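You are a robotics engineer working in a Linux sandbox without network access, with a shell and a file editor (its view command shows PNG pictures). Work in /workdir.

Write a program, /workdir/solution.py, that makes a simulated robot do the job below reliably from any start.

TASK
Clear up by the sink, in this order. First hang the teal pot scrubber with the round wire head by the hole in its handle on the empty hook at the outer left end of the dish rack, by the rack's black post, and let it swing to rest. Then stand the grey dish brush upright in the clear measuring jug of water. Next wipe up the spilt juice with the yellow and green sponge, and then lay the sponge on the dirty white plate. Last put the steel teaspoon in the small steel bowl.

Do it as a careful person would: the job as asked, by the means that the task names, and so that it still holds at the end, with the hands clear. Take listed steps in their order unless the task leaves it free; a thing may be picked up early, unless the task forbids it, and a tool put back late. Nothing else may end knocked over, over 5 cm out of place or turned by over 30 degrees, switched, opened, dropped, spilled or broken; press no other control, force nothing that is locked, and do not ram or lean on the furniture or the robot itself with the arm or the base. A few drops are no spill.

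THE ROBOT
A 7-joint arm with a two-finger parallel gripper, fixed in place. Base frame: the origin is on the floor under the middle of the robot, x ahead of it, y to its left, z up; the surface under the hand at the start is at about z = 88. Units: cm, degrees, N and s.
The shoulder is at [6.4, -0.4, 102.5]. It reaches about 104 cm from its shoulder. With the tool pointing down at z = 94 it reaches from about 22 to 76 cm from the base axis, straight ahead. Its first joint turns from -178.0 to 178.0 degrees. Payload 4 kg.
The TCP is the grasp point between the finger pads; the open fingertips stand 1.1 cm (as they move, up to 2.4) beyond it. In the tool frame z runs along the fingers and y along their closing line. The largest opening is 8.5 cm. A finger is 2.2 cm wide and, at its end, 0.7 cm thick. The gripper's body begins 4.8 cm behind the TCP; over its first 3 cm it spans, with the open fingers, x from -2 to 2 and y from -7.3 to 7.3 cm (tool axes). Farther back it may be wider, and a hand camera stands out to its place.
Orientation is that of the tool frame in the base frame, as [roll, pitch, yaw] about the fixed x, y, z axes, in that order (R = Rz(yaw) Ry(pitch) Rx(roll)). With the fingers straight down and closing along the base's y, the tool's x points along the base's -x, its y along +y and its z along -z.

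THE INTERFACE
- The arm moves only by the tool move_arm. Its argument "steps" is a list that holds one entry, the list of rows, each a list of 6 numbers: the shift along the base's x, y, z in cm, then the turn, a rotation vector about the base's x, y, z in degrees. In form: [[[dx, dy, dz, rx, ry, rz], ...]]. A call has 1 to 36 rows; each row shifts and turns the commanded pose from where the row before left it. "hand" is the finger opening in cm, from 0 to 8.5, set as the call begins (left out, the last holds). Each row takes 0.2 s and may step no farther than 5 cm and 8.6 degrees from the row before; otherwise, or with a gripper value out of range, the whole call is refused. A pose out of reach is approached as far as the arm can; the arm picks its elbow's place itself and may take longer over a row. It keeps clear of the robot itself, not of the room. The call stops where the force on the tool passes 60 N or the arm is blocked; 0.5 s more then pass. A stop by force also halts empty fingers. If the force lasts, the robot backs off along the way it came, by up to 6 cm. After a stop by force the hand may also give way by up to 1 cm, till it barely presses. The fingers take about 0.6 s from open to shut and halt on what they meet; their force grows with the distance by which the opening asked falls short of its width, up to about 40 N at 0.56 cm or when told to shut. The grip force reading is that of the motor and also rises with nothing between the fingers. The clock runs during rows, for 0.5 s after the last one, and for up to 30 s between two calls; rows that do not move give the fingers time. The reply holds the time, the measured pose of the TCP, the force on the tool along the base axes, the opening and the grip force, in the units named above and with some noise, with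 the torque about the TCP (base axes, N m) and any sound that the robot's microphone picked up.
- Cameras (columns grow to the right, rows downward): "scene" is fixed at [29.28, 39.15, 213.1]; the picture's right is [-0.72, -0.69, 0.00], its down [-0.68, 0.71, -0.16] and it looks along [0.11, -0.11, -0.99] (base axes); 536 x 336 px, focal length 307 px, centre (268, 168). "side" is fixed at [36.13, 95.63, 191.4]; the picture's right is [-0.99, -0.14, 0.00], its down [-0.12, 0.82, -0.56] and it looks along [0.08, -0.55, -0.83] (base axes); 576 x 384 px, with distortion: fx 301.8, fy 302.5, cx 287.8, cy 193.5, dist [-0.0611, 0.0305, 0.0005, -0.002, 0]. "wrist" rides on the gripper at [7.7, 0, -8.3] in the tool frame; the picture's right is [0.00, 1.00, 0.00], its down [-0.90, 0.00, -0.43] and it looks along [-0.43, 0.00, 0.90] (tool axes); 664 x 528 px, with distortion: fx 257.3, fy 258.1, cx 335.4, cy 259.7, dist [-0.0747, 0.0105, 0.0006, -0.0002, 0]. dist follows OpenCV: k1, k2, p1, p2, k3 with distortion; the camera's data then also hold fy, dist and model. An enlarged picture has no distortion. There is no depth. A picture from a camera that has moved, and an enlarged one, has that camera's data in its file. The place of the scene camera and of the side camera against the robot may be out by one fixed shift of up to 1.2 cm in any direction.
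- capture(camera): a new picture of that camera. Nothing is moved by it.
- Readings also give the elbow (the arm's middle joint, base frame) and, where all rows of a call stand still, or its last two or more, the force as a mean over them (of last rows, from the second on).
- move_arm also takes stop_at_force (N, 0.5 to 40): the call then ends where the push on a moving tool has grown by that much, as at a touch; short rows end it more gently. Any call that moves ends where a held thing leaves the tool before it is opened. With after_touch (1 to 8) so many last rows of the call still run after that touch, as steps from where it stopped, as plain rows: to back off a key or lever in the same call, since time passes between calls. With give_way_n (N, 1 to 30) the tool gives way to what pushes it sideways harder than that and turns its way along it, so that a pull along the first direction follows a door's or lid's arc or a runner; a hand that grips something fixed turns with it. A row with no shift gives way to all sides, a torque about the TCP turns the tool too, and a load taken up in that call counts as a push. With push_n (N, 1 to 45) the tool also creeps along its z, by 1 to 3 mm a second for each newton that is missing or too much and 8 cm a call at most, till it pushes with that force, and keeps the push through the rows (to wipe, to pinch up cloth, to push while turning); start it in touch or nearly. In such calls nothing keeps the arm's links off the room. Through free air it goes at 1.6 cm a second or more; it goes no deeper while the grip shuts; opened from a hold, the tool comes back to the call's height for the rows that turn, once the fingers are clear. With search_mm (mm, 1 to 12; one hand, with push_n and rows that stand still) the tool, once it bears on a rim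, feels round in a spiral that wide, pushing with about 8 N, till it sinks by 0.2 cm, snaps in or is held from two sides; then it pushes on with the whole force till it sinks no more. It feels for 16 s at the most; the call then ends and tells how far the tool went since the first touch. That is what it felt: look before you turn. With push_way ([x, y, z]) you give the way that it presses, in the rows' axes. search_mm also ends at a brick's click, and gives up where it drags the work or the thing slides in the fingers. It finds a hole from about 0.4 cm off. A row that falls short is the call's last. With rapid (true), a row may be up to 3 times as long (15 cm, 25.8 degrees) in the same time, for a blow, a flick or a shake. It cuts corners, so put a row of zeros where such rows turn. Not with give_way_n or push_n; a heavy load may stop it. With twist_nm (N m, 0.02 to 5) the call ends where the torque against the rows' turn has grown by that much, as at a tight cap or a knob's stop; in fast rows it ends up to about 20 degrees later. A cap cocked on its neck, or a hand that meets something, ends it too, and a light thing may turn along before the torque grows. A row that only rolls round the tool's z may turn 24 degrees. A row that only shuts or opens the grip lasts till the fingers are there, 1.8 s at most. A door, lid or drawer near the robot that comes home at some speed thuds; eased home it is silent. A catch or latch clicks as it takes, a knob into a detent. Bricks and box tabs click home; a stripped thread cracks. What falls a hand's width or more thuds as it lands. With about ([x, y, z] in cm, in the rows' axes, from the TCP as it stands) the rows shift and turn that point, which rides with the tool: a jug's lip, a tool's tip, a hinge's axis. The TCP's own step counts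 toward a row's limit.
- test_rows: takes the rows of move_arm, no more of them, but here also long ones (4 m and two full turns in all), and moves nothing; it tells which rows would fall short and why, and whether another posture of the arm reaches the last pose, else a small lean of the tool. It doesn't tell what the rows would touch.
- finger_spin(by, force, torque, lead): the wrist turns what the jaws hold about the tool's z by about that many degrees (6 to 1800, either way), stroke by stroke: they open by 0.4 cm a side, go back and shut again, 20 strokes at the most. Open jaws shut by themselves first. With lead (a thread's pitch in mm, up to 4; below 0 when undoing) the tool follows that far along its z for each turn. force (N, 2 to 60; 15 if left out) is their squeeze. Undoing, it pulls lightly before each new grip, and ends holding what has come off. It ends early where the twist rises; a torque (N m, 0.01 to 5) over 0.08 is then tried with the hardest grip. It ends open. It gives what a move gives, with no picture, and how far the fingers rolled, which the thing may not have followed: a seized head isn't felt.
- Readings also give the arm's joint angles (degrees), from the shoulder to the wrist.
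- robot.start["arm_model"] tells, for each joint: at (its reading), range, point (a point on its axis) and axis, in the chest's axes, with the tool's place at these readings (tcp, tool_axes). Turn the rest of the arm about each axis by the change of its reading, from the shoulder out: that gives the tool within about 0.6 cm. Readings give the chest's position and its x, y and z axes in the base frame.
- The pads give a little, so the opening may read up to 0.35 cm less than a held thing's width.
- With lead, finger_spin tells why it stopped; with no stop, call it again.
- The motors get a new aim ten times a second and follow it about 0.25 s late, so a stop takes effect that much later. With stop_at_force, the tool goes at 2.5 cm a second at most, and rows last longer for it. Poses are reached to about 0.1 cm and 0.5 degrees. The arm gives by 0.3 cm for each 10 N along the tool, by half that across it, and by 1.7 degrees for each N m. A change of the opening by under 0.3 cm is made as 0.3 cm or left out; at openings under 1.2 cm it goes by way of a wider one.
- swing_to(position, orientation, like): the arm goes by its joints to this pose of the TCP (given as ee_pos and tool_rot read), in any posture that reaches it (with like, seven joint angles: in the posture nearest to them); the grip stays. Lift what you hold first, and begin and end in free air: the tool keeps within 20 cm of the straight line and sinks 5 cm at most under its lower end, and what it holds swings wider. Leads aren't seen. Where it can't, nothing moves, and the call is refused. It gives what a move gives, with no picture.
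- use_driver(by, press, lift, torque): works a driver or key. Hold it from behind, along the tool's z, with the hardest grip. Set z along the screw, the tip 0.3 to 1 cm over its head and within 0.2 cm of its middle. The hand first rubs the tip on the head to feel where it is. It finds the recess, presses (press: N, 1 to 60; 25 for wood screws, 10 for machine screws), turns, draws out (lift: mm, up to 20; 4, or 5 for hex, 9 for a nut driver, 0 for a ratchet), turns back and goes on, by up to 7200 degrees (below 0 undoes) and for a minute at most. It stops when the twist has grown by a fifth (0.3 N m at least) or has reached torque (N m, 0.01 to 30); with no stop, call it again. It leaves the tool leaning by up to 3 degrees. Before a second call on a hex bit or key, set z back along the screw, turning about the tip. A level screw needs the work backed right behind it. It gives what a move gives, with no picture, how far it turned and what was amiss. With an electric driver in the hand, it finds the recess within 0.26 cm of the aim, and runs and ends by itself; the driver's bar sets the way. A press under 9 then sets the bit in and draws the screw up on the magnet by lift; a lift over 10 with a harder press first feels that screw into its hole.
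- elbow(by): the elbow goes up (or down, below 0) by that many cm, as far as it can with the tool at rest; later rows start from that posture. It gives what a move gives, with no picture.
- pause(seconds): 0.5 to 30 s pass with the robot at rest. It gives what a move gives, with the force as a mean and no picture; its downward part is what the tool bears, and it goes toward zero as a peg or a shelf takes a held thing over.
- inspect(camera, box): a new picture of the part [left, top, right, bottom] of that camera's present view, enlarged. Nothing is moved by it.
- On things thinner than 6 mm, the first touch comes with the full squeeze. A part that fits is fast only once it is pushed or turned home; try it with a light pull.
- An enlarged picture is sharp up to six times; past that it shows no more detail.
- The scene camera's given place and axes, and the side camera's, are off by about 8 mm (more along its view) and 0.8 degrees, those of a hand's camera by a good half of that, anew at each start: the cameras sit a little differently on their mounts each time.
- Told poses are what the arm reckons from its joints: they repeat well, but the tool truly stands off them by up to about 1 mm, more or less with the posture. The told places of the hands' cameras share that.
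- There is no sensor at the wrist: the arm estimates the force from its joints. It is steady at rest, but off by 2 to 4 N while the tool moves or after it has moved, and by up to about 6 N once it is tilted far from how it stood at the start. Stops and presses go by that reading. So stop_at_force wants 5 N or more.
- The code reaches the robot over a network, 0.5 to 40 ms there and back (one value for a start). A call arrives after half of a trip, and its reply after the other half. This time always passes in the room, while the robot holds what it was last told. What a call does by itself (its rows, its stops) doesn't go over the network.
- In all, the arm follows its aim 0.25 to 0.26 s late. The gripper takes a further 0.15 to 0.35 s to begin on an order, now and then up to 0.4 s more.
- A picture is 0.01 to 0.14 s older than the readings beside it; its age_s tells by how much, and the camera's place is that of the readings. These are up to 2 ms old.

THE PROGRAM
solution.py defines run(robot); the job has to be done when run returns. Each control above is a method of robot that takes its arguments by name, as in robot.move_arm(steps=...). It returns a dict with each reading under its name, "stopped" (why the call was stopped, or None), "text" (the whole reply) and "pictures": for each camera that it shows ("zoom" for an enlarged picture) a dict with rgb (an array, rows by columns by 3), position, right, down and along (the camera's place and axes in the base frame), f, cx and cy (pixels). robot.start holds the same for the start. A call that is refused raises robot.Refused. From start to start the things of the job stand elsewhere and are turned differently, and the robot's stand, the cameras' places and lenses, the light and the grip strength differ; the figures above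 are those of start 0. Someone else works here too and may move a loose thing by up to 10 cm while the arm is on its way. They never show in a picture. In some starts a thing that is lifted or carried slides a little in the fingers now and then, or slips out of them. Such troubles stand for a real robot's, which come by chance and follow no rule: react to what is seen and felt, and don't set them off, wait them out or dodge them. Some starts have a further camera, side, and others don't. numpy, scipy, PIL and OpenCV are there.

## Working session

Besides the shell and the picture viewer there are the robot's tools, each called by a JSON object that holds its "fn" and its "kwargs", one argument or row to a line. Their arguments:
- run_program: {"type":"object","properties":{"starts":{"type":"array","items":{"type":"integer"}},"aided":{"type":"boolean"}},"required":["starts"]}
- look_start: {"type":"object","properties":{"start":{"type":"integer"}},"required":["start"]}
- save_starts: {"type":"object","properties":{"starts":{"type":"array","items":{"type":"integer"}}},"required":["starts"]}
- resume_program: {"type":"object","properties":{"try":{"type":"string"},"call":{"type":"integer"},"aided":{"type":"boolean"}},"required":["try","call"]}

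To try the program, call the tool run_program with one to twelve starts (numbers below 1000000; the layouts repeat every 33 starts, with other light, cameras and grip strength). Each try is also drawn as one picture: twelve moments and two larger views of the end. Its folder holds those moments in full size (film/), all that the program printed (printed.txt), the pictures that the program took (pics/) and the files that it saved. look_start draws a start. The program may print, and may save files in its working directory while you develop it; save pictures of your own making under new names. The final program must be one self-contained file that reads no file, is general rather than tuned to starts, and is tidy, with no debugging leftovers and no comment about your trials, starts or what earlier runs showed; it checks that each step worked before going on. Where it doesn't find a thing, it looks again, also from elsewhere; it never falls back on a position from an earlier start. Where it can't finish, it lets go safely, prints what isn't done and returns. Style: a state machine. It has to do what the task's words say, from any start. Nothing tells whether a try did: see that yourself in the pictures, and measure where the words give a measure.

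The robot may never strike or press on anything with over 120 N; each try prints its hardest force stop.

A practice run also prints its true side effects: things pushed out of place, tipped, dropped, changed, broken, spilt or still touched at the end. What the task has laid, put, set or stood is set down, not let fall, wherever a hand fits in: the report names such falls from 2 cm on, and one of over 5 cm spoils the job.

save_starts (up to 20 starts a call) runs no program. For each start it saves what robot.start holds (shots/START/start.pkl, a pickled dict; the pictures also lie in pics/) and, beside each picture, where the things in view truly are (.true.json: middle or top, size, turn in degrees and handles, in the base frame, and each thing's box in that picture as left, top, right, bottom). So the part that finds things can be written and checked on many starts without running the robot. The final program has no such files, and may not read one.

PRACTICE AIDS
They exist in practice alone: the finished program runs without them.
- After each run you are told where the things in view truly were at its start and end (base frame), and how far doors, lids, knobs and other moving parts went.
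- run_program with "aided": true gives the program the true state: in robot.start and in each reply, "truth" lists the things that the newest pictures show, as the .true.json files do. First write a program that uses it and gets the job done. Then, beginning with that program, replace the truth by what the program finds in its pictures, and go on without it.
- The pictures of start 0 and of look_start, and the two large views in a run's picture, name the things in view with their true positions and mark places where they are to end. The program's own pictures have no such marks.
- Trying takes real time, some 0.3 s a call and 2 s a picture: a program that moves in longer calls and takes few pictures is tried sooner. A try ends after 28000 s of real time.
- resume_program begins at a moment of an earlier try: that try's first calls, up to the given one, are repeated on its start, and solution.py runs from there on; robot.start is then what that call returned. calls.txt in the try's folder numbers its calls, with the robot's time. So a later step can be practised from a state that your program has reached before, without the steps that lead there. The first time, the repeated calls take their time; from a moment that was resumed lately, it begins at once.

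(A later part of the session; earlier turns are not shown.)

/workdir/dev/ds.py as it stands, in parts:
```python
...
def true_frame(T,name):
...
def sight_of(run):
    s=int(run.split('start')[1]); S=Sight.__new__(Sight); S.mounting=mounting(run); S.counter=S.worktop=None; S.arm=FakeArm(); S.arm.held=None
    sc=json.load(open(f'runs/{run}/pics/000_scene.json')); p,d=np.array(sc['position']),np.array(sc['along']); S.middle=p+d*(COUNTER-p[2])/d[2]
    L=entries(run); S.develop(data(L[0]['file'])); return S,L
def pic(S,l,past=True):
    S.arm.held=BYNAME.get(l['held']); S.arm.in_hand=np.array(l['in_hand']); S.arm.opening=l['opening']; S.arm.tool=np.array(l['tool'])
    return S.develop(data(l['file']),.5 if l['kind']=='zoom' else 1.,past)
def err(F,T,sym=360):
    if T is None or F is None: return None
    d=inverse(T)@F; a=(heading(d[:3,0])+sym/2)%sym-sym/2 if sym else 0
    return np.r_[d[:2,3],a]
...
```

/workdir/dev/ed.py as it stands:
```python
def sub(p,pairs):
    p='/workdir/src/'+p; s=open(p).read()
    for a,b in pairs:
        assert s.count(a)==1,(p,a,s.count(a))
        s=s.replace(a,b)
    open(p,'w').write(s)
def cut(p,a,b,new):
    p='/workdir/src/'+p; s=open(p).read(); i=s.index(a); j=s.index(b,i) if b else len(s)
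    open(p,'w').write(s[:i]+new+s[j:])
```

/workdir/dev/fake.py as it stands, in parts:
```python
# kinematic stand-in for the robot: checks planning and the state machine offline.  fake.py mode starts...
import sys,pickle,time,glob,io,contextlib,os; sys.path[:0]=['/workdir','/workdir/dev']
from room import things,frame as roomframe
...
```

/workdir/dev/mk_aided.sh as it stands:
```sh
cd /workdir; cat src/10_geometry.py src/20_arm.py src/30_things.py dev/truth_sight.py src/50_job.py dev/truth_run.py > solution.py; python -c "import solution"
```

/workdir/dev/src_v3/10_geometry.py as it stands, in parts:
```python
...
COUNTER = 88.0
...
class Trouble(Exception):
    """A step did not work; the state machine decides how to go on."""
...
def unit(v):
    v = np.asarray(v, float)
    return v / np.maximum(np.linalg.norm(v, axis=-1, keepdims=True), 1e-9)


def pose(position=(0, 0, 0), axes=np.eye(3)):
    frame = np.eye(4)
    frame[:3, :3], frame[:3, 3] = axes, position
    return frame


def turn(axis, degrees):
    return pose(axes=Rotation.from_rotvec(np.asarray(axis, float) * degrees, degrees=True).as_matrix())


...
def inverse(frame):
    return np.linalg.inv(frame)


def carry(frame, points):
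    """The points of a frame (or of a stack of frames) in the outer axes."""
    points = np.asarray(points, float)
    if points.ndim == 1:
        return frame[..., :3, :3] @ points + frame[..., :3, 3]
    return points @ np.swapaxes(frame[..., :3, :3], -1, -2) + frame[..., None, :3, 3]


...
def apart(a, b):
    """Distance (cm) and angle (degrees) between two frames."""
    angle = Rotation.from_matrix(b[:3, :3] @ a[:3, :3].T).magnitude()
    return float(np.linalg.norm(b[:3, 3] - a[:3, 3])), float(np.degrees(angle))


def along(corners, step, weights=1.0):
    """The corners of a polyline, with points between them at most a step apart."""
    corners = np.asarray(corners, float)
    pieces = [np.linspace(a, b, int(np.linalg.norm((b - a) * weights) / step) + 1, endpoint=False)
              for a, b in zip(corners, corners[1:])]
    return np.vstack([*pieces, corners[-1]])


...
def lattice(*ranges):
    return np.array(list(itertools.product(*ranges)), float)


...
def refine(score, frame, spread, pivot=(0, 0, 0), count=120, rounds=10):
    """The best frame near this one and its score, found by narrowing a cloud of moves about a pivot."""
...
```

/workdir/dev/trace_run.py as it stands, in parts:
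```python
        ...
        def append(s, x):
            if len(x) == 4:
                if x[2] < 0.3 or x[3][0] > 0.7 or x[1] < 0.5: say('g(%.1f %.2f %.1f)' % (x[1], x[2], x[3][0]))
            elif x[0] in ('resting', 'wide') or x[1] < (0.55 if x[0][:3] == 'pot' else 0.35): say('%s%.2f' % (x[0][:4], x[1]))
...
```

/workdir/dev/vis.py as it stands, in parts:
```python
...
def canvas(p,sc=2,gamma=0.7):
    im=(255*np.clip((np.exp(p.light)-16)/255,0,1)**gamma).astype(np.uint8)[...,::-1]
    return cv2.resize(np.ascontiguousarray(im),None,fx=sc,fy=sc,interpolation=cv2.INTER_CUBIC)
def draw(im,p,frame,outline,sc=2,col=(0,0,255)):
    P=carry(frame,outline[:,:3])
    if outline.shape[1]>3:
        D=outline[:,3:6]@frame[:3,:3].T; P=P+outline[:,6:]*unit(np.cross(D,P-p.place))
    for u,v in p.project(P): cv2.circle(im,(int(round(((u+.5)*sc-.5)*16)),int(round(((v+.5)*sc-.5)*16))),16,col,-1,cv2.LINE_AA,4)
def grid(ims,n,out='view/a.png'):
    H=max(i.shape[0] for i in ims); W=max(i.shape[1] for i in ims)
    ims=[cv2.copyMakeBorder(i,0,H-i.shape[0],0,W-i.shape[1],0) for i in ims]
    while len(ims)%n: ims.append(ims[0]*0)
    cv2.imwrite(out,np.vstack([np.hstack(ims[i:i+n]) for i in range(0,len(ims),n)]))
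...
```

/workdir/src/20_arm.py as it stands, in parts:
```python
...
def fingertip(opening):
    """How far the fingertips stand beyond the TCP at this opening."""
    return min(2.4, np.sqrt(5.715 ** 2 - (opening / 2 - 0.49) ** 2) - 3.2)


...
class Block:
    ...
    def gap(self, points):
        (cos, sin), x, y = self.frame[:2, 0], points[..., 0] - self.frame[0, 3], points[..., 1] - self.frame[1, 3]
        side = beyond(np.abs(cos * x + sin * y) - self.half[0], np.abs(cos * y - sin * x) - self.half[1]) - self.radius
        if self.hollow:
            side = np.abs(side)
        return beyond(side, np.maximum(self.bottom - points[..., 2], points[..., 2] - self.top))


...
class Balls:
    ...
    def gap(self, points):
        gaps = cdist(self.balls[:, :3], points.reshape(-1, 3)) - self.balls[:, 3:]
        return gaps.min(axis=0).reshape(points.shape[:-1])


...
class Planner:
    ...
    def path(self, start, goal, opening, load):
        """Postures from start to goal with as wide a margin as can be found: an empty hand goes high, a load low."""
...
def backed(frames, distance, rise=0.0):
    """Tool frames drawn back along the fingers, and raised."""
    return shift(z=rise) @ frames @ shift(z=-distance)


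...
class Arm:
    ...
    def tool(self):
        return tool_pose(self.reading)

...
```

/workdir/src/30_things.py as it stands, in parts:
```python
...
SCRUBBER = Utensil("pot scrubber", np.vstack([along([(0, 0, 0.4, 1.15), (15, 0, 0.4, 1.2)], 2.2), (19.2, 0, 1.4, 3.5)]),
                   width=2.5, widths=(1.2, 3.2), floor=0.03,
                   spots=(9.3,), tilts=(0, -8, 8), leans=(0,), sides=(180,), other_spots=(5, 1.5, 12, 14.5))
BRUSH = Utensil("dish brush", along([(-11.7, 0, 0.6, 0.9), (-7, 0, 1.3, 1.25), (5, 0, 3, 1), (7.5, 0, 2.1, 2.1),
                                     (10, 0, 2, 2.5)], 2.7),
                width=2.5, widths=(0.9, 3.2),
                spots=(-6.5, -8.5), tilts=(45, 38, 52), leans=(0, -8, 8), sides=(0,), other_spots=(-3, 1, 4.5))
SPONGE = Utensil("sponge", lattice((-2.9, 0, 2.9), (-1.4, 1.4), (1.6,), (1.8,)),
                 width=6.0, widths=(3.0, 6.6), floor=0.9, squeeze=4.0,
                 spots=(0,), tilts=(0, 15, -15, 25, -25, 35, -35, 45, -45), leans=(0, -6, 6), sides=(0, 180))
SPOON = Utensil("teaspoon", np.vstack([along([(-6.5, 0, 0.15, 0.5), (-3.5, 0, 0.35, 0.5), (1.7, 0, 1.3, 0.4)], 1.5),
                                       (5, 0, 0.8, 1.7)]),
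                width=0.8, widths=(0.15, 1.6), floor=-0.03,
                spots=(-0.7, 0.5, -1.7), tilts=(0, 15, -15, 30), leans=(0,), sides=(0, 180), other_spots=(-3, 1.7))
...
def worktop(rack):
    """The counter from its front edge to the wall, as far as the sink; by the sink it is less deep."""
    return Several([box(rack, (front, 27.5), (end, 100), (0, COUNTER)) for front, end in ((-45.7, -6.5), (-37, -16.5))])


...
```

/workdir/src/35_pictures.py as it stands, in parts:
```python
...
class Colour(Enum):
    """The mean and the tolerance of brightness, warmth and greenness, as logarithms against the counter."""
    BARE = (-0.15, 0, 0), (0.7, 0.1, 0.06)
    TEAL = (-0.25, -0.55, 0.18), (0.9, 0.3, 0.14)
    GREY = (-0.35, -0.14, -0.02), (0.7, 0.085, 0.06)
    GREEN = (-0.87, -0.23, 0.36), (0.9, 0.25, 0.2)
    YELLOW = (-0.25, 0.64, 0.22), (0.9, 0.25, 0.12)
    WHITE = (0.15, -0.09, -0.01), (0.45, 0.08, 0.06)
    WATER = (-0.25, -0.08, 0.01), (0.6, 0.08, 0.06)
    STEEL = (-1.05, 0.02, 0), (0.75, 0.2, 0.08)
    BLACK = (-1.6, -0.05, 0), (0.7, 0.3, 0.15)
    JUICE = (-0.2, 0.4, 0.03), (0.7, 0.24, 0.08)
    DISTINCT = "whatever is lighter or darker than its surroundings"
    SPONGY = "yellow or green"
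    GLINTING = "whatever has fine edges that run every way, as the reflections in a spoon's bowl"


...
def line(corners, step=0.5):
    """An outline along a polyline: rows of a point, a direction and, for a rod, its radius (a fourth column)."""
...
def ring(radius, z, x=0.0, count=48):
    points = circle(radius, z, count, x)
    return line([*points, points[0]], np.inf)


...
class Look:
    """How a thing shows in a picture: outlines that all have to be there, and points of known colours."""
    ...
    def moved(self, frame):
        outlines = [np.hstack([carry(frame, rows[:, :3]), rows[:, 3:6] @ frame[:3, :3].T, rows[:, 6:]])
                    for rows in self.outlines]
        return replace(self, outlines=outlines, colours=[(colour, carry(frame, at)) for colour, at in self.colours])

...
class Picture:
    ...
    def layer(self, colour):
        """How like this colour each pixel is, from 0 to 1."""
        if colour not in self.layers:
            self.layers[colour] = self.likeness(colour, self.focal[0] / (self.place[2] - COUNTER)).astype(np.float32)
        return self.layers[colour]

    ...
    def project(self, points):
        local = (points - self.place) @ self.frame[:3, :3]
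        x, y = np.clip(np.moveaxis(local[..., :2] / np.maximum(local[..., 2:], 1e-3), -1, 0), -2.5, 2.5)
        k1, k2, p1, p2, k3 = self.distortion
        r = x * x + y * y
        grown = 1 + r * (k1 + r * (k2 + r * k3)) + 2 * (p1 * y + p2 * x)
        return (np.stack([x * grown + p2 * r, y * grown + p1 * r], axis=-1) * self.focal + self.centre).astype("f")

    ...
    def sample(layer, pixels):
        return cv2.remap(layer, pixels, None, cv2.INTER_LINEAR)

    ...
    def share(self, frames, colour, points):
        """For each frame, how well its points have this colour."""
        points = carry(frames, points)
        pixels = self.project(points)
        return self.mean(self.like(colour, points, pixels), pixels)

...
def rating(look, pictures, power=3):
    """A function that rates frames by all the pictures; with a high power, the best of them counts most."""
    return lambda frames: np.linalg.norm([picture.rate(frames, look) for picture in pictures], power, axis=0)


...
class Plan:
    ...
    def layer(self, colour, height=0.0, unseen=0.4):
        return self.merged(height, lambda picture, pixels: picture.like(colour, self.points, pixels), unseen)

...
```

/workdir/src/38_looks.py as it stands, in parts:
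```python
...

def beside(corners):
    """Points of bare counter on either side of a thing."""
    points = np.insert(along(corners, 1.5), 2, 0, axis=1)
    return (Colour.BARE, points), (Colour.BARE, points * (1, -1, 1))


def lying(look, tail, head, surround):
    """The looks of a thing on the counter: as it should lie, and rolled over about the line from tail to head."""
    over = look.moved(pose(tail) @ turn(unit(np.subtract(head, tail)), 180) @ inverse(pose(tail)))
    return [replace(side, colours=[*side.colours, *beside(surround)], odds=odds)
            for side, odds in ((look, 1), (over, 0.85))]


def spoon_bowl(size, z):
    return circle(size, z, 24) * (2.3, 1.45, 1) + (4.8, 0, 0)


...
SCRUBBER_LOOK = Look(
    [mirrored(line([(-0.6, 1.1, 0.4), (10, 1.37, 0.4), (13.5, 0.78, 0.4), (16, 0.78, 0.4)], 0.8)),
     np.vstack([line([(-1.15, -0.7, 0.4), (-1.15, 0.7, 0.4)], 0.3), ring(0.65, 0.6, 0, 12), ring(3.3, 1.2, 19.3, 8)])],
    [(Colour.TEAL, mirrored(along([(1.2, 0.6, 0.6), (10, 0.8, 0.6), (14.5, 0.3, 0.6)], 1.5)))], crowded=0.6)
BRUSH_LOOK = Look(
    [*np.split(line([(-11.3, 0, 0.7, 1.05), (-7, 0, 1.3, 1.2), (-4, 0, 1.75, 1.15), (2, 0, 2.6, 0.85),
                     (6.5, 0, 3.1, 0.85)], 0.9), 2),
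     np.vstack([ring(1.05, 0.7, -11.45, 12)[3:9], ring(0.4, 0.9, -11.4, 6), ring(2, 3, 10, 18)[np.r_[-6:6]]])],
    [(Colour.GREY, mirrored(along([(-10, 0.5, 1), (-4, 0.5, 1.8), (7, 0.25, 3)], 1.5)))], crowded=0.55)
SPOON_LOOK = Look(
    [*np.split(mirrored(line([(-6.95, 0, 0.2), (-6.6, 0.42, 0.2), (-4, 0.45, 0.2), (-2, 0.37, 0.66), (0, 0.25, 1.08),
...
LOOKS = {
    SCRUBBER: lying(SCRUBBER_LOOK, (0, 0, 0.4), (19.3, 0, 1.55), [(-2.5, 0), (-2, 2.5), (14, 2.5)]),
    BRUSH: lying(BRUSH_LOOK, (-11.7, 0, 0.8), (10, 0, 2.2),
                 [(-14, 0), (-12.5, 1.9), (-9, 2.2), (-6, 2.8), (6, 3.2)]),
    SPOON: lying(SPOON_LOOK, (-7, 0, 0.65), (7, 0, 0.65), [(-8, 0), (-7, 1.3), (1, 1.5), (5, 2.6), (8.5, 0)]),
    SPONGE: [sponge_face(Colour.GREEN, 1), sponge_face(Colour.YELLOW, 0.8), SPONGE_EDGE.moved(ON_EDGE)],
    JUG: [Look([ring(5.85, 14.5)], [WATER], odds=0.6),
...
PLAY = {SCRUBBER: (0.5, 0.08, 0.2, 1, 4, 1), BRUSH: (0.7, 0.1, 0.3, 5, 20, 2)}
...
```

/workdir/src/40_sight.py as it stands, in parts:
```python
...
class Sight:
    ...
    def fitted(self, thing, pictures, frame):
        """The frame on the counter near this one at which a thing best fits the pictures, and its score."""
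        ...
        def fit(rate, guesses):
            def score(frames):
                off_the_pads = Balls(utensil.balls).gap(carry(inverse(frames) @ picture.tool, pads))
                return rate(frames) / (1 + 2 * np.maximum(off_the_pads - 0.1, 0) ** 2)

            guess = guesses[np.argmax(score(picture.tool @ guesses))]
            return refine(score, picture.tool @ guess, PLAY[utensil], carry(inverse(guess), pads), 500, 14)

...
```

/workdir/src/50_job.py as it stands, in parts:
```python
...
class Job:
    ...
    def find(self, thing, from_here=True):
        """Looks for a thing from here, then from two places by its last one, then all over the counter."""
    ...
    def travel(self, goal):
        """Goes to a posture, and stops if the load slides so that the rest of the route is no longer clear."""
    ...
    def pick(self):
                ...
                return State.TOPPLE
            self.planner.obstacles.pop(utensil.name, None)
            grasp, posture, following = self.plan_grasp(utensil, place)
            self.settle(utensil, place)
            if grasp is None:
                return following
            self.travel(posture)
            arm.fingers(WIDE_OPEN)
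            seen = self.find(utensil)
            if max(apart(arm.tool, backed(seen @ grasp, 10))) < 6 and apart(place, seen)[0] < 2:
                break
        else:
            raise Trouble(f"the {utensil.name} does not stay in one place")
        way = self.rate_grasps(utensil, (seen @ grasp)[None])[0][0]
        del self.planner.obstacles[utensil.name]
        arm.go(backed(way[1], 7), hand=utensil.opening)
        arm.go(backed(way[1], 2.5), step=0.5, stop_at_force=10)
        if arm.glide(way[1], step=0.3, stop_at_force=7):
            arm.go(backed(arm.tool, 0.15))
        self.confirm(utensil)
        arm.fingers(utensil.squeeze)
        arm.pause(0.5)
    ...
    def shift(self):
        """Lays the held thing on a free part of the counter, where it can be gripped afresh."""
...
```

View /workdir/view/a.png

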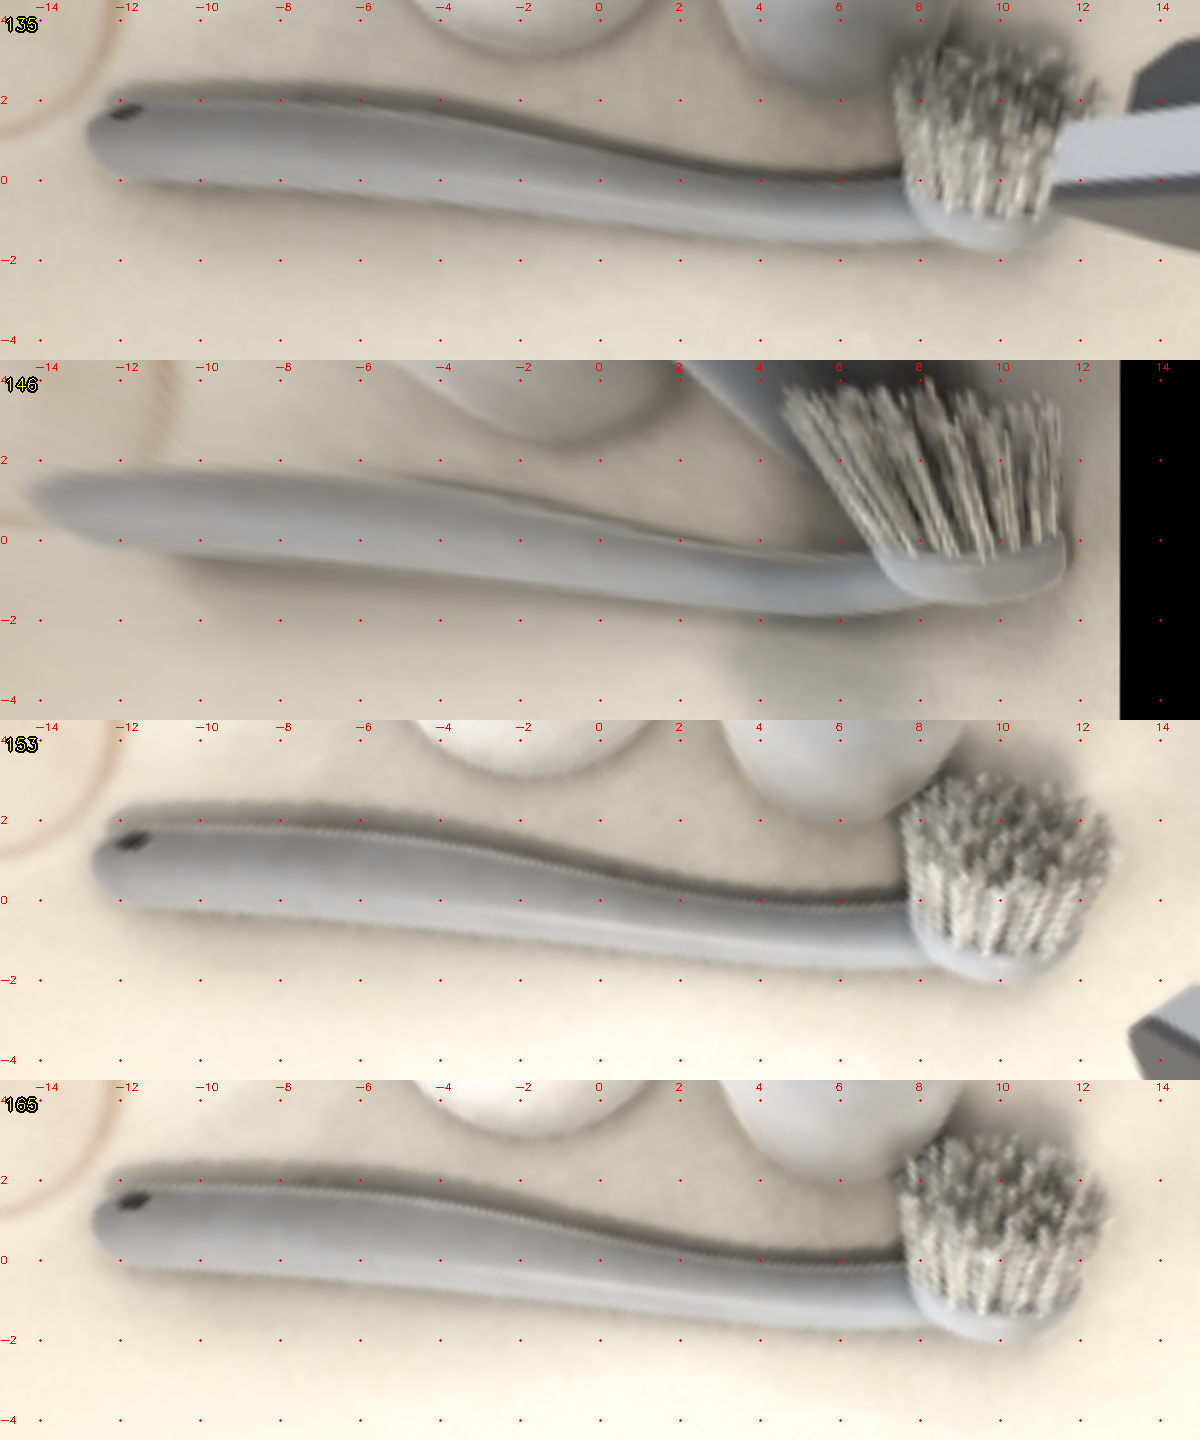

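View /workdir/view/b.png

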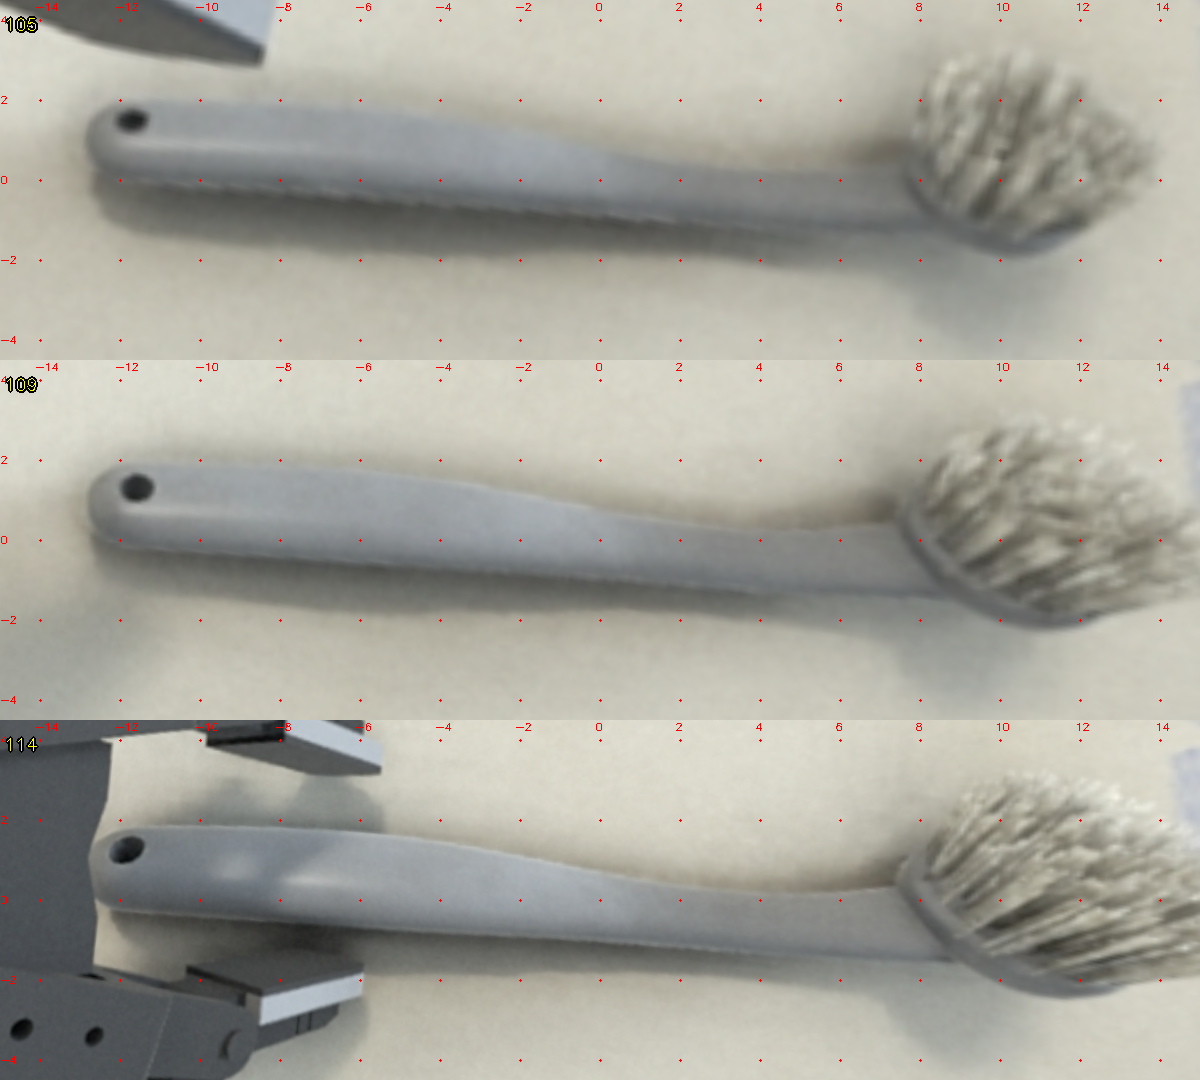

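```bash
cd /workdir/dev; export OMP_NUM_THREADS=1 OPENBLAS_NUM_THREADS=1; cat > /tmp/e.py <<'E'
import sys; sys.path.insert(0,'/workdir/dev')
from ed import *
cut('38_looks.py','def lying(','def spoon_bowl','''def lying(look, tail, head, surround, sideways=()):
    """The looks of a thing on the counter: as it should lie, rolled over about a line, and any on its sides."""
    over = look.moved(pose(tail) @ turn(unit(np.subtract(head, tail)), 180) @ inverse(pose(tail)))
    return [replace(side, colours=[*side.colours, *beside(surround)], odds=1 if side is look else 0.85)
            for side in (look, over, *sideways)]


''')
sub('38_looks.py',[('SPOON_LOOK = Look(','''BRUSH_ON_SIDE = Look(
    [*np.split(line([(-11.3, -0.1, 1.3, 0.95), (-6, 0.2, 1.1, 1.05), (0, 0.05, 0.9, 0.8), (4, -0.05, 0.7, 0.7),
                     (7.3, 0.3, 0.7, 0.75)], 0.9), 2),
     np.vstack([ring(0.95, 1.3, -11.8, 12)[3:9], ring(0.35, 1.7, -11.6, 6) + (0, 0.4, 0, 0, 0, 0, 0),
                line([(7.9, 0.5, 1.4), (8.7, -0.3, 2), (10, -0.65, 2.2), (11.3, -0.1, 2), (12, 0.8, 1.4)], 0.7)])],
    [(Colour.GREY, along([(-11, 0, 1.5), (7, 0.2, 1)], 0.8))], crowded=0.55)
SPOON_LOOK = Look('''),
("""    BRUSH: lying(BRUSH_LOOK, (-11.7, 0, 0.8), (10, 0, 2.2),
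                 [(-14, 0), (-12.5, 1.9), (-9, 2.2), (-6, 2.8), (6, 3.2)]),""",
"""    BRUSH: lying(BRUSH_LOOK, (-11.7, 0, 0.8), (10, 0, 2.2), [(-14, 0), (-12.5, 1.9), (-9, 2.2), (-6, 2.8), (6, 3.2)],
                 [BRUSH_ON_SIDE, BRUSH_ON_SIDE.moved(np.diag([1, -1, 1, 1]))]),""")])
sub('50_job.py',[("""            seen = self.find(utensil)
            if max(apart(arm.tool, backed(seen @ grasp, 10))) < 6 and apart(place, seen)[0] < 2:
                break
        else:
            raise Trouble(f"the {utensil.name} does not stay in one place")
""","""            ready, seen = arm.tool, self.find(utensil)
            if max(apart(ready, backed(seen @ grasp, 10))) < 6 and apart(place, seen)[0] < 2:
                break
        else:
            raise Trouble(f"the {utensil.name} does not stay in one place")
        if apart(arm.tool, ready)[0] > 1:
            self.travel(posture)
""")])
E
python /tmp/e.py; cat > t66.py <<'E'
from ds import *
ims=[]
for run in ('055_start125','047_start142','018_start26'):
    S,L=sight_of(run); L=[l for l in L if l['truth'].get('dish brush',{}).get('tilt') in (138,165) and l['truth']['dish brush']['centre'][2]<90 and not l['held']][:16]
    S.worktop=worktop(true_frame(L[0]['known'],'rack'))
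    for l in L:
        t=l['truth']['dish brush']; p=pic(S,l)
        F=shift(*t['centre'][:2],COUNTER)@turn(Z,t['yaw']-5.7*(t['tilt']==138))
        out=[]
        for look in LOOKS[BRUSH]:
            G,s=refine(rating(look.alone,[p]),F,(.5,.5,0,0,0,2.5),look.middle); out.append((G,rating(look,[p])(G[None])[0]))
        G,s=S.fitted(BRUSH,[p],F)
        print(run[:3],l['call'],l['kind'],np.array([o[1] for o in out]),err(out[2][0],F),'->',round(s,2),err(G,F))
        if l['call'] in (135,145,146,153,109,114):
            im=canvas(p,1.5 if p.clear.shape[1]<500 else 0.75); sc=im.shape[1]/p.clear.shape[1]
            for o in LOOKS[BRUSH][2].outlines: draw(im,p,out[2][0],o,sc)
            ims.append(im)
grid(ims[:6],3)
E
python t66.py
```

```text
055 134 wrist [0.17 0.15 0.23 0.19] [-0.03 -0.76 -1.95] -> 0.19 [ -1.17  -0.5  179.16]
055 135 zoom [0.26 0.24 0.26 0.19] [-0.02 -0.65 -2.01] -> 0.26 [-0.72 -0.55 -2.58]
055 136 zoom [0.3  0.27 0.29 0.22] [-0.03 -0.62 -2.13] -> 0.3 [-0.73 -0.54 -2.5 ]
055 145 wrist [0.11 0.12 0.2  0.16] [-0.07 -0.97 -1.25] -> 0.2 [  -2.96   -0.87 -179.78]
055 146 zoom [0.13 0.16 0.22 0.18] [-0.36 -0.84 -0.36] -> 0.22 [  -3.     -0.89 -179.71]
055 147 zoom [0.14 0.15 0.21 0.17] [-0.31 -0.87 -1.61] -> 0.2 [  -3.02   -0.89 -179.87]
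055 152 wrist [0.18 0.15 0.23 0.16] [-0.15 -0.82  0.08] -> 0.23 [-0.15 -0.82  0.08]
055 153 zoom [0.26 0.24 0.32 0.22] [ 0.1  -0.76 -2.07] -> 0.32 [ 0.11 -0.75 -2.03]
055 158 wrist [0.19 0.18 0.28 0.22] [-0.17 -0.55 -0.89] -> 0.28 [-0.16 -0.55 -0.87]
055 159 zoom [0.17 0.18 0.26 0.21] [-0.12 -0.75 -2.28] -> 0.26 [-0.11 -0.75 -2.26]
055 160 zoom [0.2  0.19 0.27 0.21] [-0.1  -0.71 -2.12] -> 0.27 [-0.1  -0.72 -2.15]
055 161 zoom [0.14 0.15 0.25 0.19] [-0.1  -0.72 -2.04] -> 0.25 [-0.09 -0.72 -2.05]
055 164 wrist [0.18 0.15 0.2  0.14] [ 0.1  -0.9  -0.14] -> 0.2 [ 0.27 -0.91 -0.51]
055 165 zoom [0.26 0.23 0.32 0.21] [ 0.12 -0.77 -2.27] -> 0.32 [ 0.12 -0.78 -2.27]
055 170 wrist [0.15 0.17 0.27 0.21] [-0.23 -0.59 -0.77] -> 0.27 [-0.23 -0.59 -0.81]
055 171 zoom [0.21 0.21 0.29 0.22] [-0.13 -0.71 -1.85] -> 0.29 [-0.12 -0.72 -1.89]
047 105 wrist [0.34 0.31 0.37 0.28] [-0.17 -0.12 -0.07] -> 0.37 [-0.17 -0.11 -0.03]
047 109 wrist [0.36 0.33 0.32 0.29] [ 0.2  -0.09 -2.3 ] -> 0.33 [-0.2   0.32  0.87]
047 114 wrist [0.27 0.22 0.31 0.23] [-1.03  0.1   1.62] -> 0.33 [ -3.37   0.1  178.33]
018 208 wrist [0.3  0.25 0.28 0.25] [ 0.52 -0.15  0.24] -> 0.31 [ 0.39 -0.82 -3.55]
018 216 wrist [0.37 0.32 0.33 0.3 ] [ 0.86  0.07 -1.33] -> 0.31 [ -0.87   0.08 177.13]
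018 219 wrist [0.26 0.26 0.3  0.24] [ 0.7   0.11 -2.1 ] -> 0.31 [ -3.93  -0.14 179.82]
```

View /workdir/view/a.png

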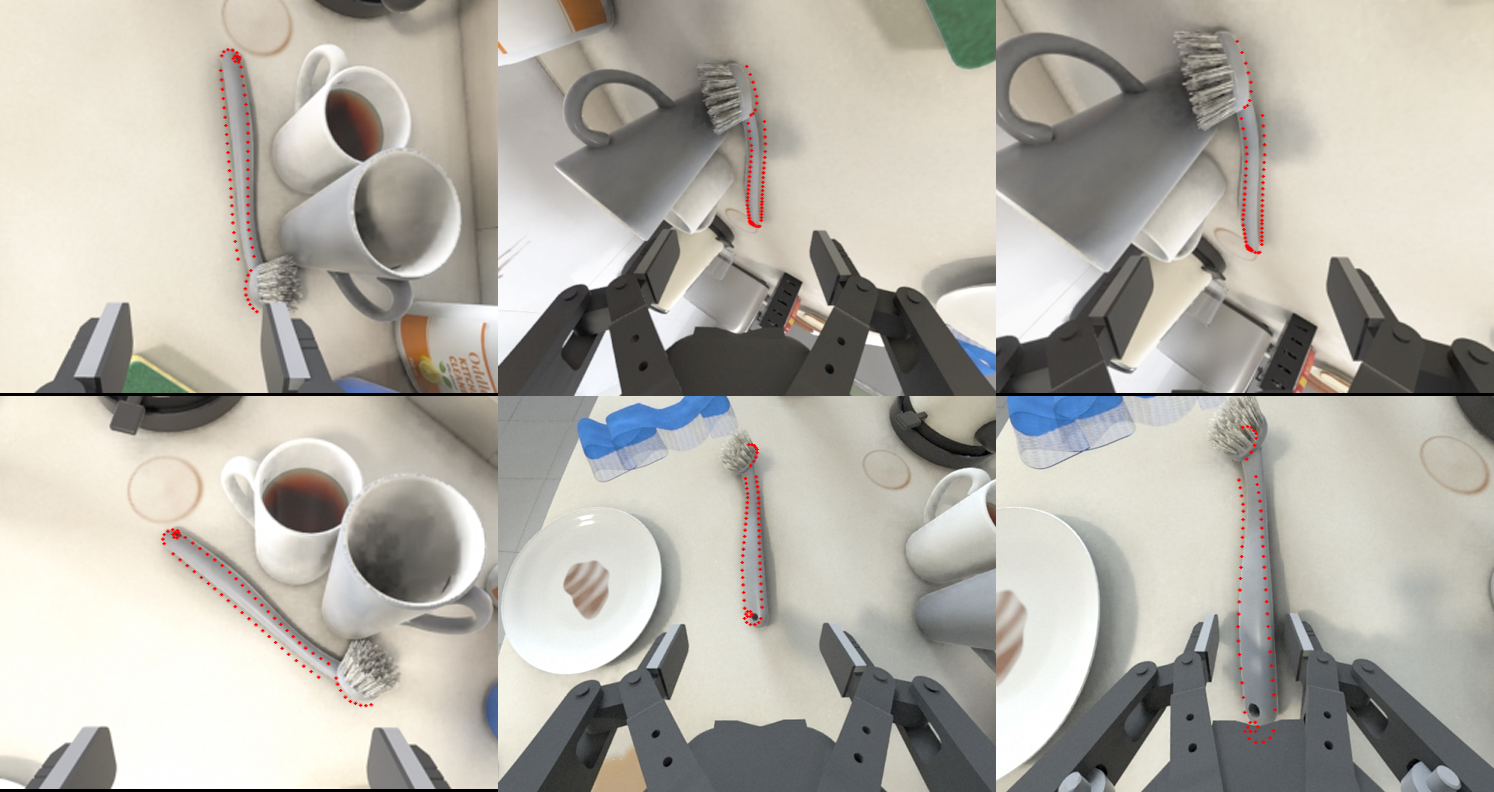

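```bash
cd /workdir/dev; export OMP_NUM_THREADS=1 OPENBLAS_NUM_THREADS=1; cat > t67.py <<'E'
from ds import *
ims=[]
bristles=lattice((9,10,11),(1.6,2.4,3.2),(3.2,))
for run in ('055_start125','047_start142'):
    S,L=sight_of(run); L=[l for l in L if l['truth'].get('dish brush',{}).get('tilt') in (138,165) and l['truth']['dish brush']['centre'][2]<90 and not l['held']][:9]
    S.worktop=worktop(true_frame(L[0]['known'],'rack'))
    for l in L:
        t=l['truth']['dish brush']; p=pic(S,l)
        F=shift(*t['centre'][:2],COUNTER)@turn(Z,t['yaw']-5.7)@shift(0,-.15)
        look=LOOKS[BRUSH][2]
        G,s=refine(rating(replace(look,colours=[]),[p]),F,(.3,.3,0,0,0,1),look.middle); G=G[None]
        tone=p.sample(p.tone,p.project(carry(G,look.colours[0][1])))[0]
        print(run[:3],l['call'],l['kind'],err(G[0],F),np.array([p.fit(G,o)[0] for o in look.outlines]),np.array([p.share(G,c,q)[0] for c,q in look.colours]),np.median(tone,axis=0),'glint',np.array([p.share(H,Colour.GLINTING,bristles)[0] for H in (G,G@turn(Z,180))]))
        if l['call'] in (135,146,153,109,114):
            ims+= [cv2.resize((255*p.layer(c)).astype(np.uint8),(332,264)) for c in (Colour.GREY,Colour.GLINTING)]
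grid(ims,4)
E
python t67.py
```

```text
055 134 wrist [-0.04 -0.63 -2.2 ] [0.8  0.74 0.43] [0.62 0.37 0.83] [-0.54 -0.08 -0.04] glint [0.64 0.08]
055 135 zoom [ 0.01 -0.47 -2.33] [0.75 0.81 0.48] [0.69 0.56 0.86] [-0.4  -0.08 -0.03] glint [0.7 0.1]
055 136 zoom [-0.01 -0.49 -2.18] [0.78 0.82 0.47] [0.7  0.62 0.86] [-0.31 -0.08 -0.03] glint [0.7  0.11]
055 145 wrist [ 0.02 -0.87 -1.56] [0.79 0.64 0.28] [0.72 0.45 0.81] [-0.53 -0.09 -0.04] glint [0.65 0.14]
055 146 zoom [-0.37 -0.68 -0.44] [0.59 0.83 0.34] [0.78 0.56 0.86] [-0.46 -0.09 -0.04] glint [0.77 0.15]
055 147 zoom [-0.29 -0.72 -1.62] [0.71 0.74 0.3 ] [0.78 0.53 0.84] [-0.5  -0.09 -0.04] glint [0.73 0.18]
055 152 wrist [-0.18 -0.69  0.14] [0.94 0.67 0.29] [0.69 0.53 0.87] [-0.37 -0.08 -0.04] glint [0.77 0.04]
055 153 zoom [ 0.11 -0.61 -2.21] [0.79 0.74 0.47] [0.68 0.75 0.89] [-0.21 -0.08 -0.03] glint [0.79 0.05]
055 158 wrist [-0.18 -0.4  -0.89] [0.74 0.9  0.43] [0.72 0.59 0.87] [-0.44 -0.08 -0.03] glint [0.78 0.09]
047 105 wrist [-0.18  0.05  0.  ] [0.53 0.81 0.39] [0.83 0.87 0.91] [-0.13 -0.11 -0.02] glint [0.56 0.07]
047 109 wrist [-0.15  0.35  2.2 ] [0.54 0.79 0.37] [0.73 0.86 0.92] [-0.08 -0.12 -0.02] glint [0.35 0.05]
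047 114 wrist [-0.36  0.29  0.1 ] [0.62 0.68 0.39] [0.77 0.84 0.78] [-0.16 -0.14 -0.02] glint [0.52 0.19]
```

View /workdir/view/a.png

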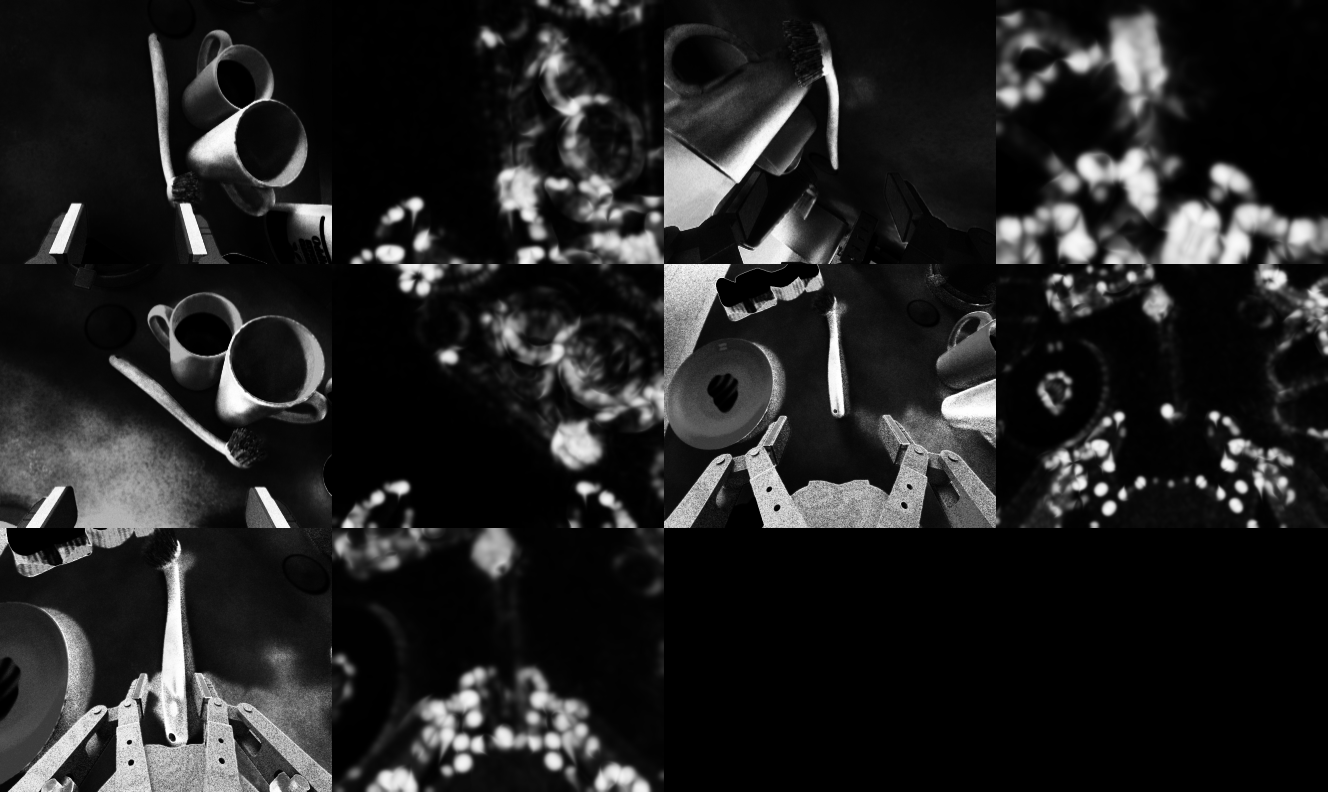

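```bash
cd /workdir/dev; export OMP_NUM_THREADS=1 OPENBLAS_NUM_THREADS=1; cat > /tmp/e.py <<'E'
import sys; sys.path.insert(0,'/workdir/dev')
from ed import *
cut('38_looks.py','def beside(','def spoon_bowl','''def lying(looks, surround):
    """The looks of a thing on the counter, with bare counter along a line on either side of it."""
    points = np.insert(along(surround, 1.5), 2, 0, axis=1)
    bare = [(Colour.BARE, points * (1, side, 1)) for side in (1, -1)]
    return [replace(look, colours=[*look.colours, *bare]) for look in looks]


def either_way_up(look, tail, head):
    """A look, and the same rolled over about the line from tail to head."""
    over = look.moved(pose(tail) @ turn(unit(np.subtract(head, tail)), 180) @ inverse(pose(tail)))
    return look, replace(over, odds=0.85)


''')
cut('38_looks.py','    SCRUBBER: lying(','    SPONGE: [sponge_face','''    SCRUBBER: lying(either_way_up(SCRUBBER_LOOK, (0, 0, 0.4), (19.3, 0, 1.55)), [(-2.5, 0), (-2, 2.5), (14, 2.5)]),
    BRUSH: lying([BRUSH_LOOK, BRUSH_ON_SIDE, BRUSH_ON_SIDE.moved(np.diag([1, -1, 1, 1]))],
                 [(-14, 0), (-12.5, 1.9), (-9, 2.2), (-6, 2.8), (6, 3.2)]),
    SPOON: lying(either_way_up(SPOON_LOOK, (-7, 0, 0.65), (7, 0, 0.65)),
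                 [(-8, 0), (-7, 1.3), (1, 1.5), (5, 2.6), (8.5, 0)]),
''')
sub('38_looks.py',[("""    [(Colour.GREY, along([(-11, 0, 1.5), (7, 0.2, 1)], 0.8))], crowded=0.55)""",
"""    [(Colour.GREY, along([(-11, 0, 1.5), (7, 0.2, 1)], 0.8)),
     (Colour.GLINTING, lattice((9, 10, 11), (1.1, 1.9, 2.7), (3.2,)))], odds=1.35, crowded=0.55)""")])
sub('35_pictures.py',[('as the reflections in a spoon\'s bowl"','as bristles or the reflections in a spoon"')])
E
python /tmp/e.py; python t66.py; cat > t68.py <<'E'
from ds import *
runs=sorted(os.path.basename(d) for d in glob.glob('runs/04[7]_*')+glob.glob('runs/036_*'))
for run in runs[int(sys.argv[1])::2]:
    S,L=sight_of(run); k=[l for l in L if 'can opener hook' in l['known']]
    if not k: continue
    S.worktop=worktop(true_frame(k[0]['known'],'rack')); o1,o2=[],[]
    for l in L:
        t=l['truth'].get('dish brush')
        if l['held']=='dish brush' and 'check_hold' in l['stack']:
            p=pic(S,l,False); h=np.array(l['in_hand']); pads=Z*(fingertip(l['opening'])-1)
            def sc(look):
                r=rating(look.alone,[p]); f=lambda F: r(F)/(1+2*np.maximum(Balls(BRUSH.balls).gap(carry(inverse(F)@p.tool,pads))-.1,0)**2)
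                return refine(f,p.tool@h,PLAY[BRUSH],carry(inverse(h),pads),300,10)[1]
            s=[sc(k) for k in LOOKS[BRUSH]]; o2.append(max(s[1:])/s[0])
        elif t and not l['held'] and l['step'].startswith('stand') and t['centre'][2]<90.5 and t['tilt']<10 and ('find' in l['stack'] or 'confirm' in l['stack']):
            p=pic(S,l); F=true_frame(l['truth'],'dish brush')
            s=[max(refine(rating(k,[p]),F@turn(Z,a),(.7,.5,0,0,0,2.5),k.middle)[1] for a in (0,180)) for k in LOOKS[BRUSH]]; o1.append(max(s[1:])/s[0])
    print(run,'counter',np.array(o1),'hand',np.array(o2),flush=True)
E
(python t68.py 0 > /tmp/a0 &) ; python t68.py 1; sleep 10; cat /tmp/a0
```

```text
055 134 wrist [0.17 0.25 0.11] [0.72 0.28 6.78] -> 0.25 [ 0.14 -0.79  0.07]
055 135 zoom [0.26 0.29 0.11] [ 0.43 -0.14  3.72] -> 0.29 [ 0.01 -0.57 -1.55]
055 136 zoom [0.3  0.33 0.12] [ 0.42 -0.05  3.8 ] -> 0.33 [ 0.01 -0.59 -1.92]
055 145 wrist [0.11 0.22 0.08] [-0.76 -0.65 -0.43] -> 0.22 [-0.07 -0.96 -1.23]
055 146 zoom [0.13 0.27 0.11] [-0.82 -0.27  0.65] -> 0.27 [-0.36 -0.84 -0.37]
055 147 zoom [0.14 0.26 0.09] [-0.99 -0.24 -0.01] -> 0.26 [-0.39 -0.86 -0.34]
055 152 wrist [0.18 0.29 0.11] [-0.06  0.13  2.75] -> 0.29 [-0.09 -0.83  0.31]
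055 153 zoom [0.26 0.38 0.15] [-0.01  0.07  3.62] -> 0.4 [ 0.13 -0.7  -1.6 ]
055 158 wrist [0.19 0.36 0.12] [-0.14  0.91  5.86] -> 0.36 [-0.16 -0.55 -0.86]
055 159 zoom [0.17 0.35 0.14] [ 0.25  1.07 10.89] -> 0.35 [-0.09 -0.59 -1.18]
055 160 zoom [0.2  0.35 0.13] [ 0.3   1.09 11.12] -> 0.35 [-0.09 -0.63 -1.58]
055 161 zoom [0.14 0.31 0.12] [ 0.37  1.12 11.25] -> 0.31 [-0.08 -0.63 -1.45]
055 164 wrist [0.18 0.25 0.1 ] [-0.01  0.44  3.91] -> 0.25 [ 0.13 -0.89  0.02]
055 165 zoom [0.26 0.37 0.16] [-0.01 -0.04  4.67] -> 0.37 [ 0.   -0.79  0.22]
055 170 wrist [0.15 0.35 0.09] [ 0.61 -0.22  4.08] -> 0.35 [-0.22 -0.59 -0.74]
055 171 zoom [0.21 0.38 0.13] [0.21 0.68 7.24] -> 0.38 [-0.1  -0.59 -1.02]
047 105 wrist [0.34 0.39 0.21] [-0.01  0.21  7.86] -> 0.39 [-0.18 -0.13 -0.13]
047 109 wrist [0.36 0.34 0.21] [-0.25  0.21  5.04] -> 0.34 [-0.1  -0.11 -2.51]
047 114 wrist [0.27 0.34 0.12] [0.52 0.42 1.96] -> 0.34 [-0.38  0.02  0.65]
018 208 wrist [0.3  0.42 0.28] [0.43 0.08 0.92] -> 0.42 [ 0.4  -0.82 -3.49]
018 216 wrist [0.37 0.39 0.37] [0.86 0.44 0.23] -> 0.39 [ 0.81 -0.49 -5.59]
018 219 wrist [0.26 0.3  0.28] [0.02 0.04 1.22] -> 0.31 [ -3.93  -0.14 179.82]
036_start113 counter [0.51 0.54 0.75 0.5  0.54] hand []
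036_start115 counter [0.51 0.59] hand []
036_start117 counter [0.48 0.52] hand []
036_start119 counter [0.48 0.46 0.56 0.47 0.38] hand []
036_start121 counter [0.5  0.55] hand []
036_start123 counter [0.5 0.5] hand []
047_start137 counter [0.48 0.45] hand [0.58 0.42 0.38 0.46 0.44 0.45 0.47]
047_start139 counter [0.38 0.49] hand [0.44 0.37 0.34 0.36 0.42 0.43 0.49]
047_start141 counter [0.77 0.7  0.54 0.52] hand [0.71 0.42 0.42 0.44 0.43 0.5  0.59]
047_start143 counter [0.54 0.5  0.52 0.54 0.51] hand [0.48 0.48 0.42 0.38 0.43 0.46 0.45 0.48 0.5 ]
047_start145 counter [0.45 0.43] hand [0.52 0.46 0.39 0.46 0.49 0.59 0.74]
047_start147 counter [0.6 0.5] hand [0.66 0.37 0.39 0.4  0.54 0.46]
036_start112 counter [0.52 0.62 0.49 0.45 0.51] hand []
036_start114 counter [0.54 0.59 0.5 ] hand []
036_start116 counter [0.51 0.51] hand []
036_start118 counter [0.58 0.56] hand []
036_start120 counter [0.62 0.53 0.43 0.41] hand []
036_start122 counter [0.53 0.42] hand []
047_start136 counter [0.51 0.49] hand [0.55 0.62 0.5  0.6  0.65]
047_start138 counter [0.48 0.45 0.58 0.47] hand [0.44 0.43 0.39 0.4  0.43 0.42 0.42 0.38 0.54 0.61 0.48 0.51 0.57]
047_start140 counter [0.42 0.45] hand [0.61 0.43 0.39 0.46 0.5  0.64 0.75]
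047_start142 counter [0.47 0.47] hand [0.49 1.29 1.28 1.49 1.3  1.45 1.6  2.08 0.6  1.63 1.37]
047_start144 counter [0.5  0.44] hand [0.47 0.37 0.39 0.42 0.52 0.47]
047_start146 counter [0.5 0.5] hand [0.6  0.49 0.27 0.36 0.5  0.54 0.5 ]
```

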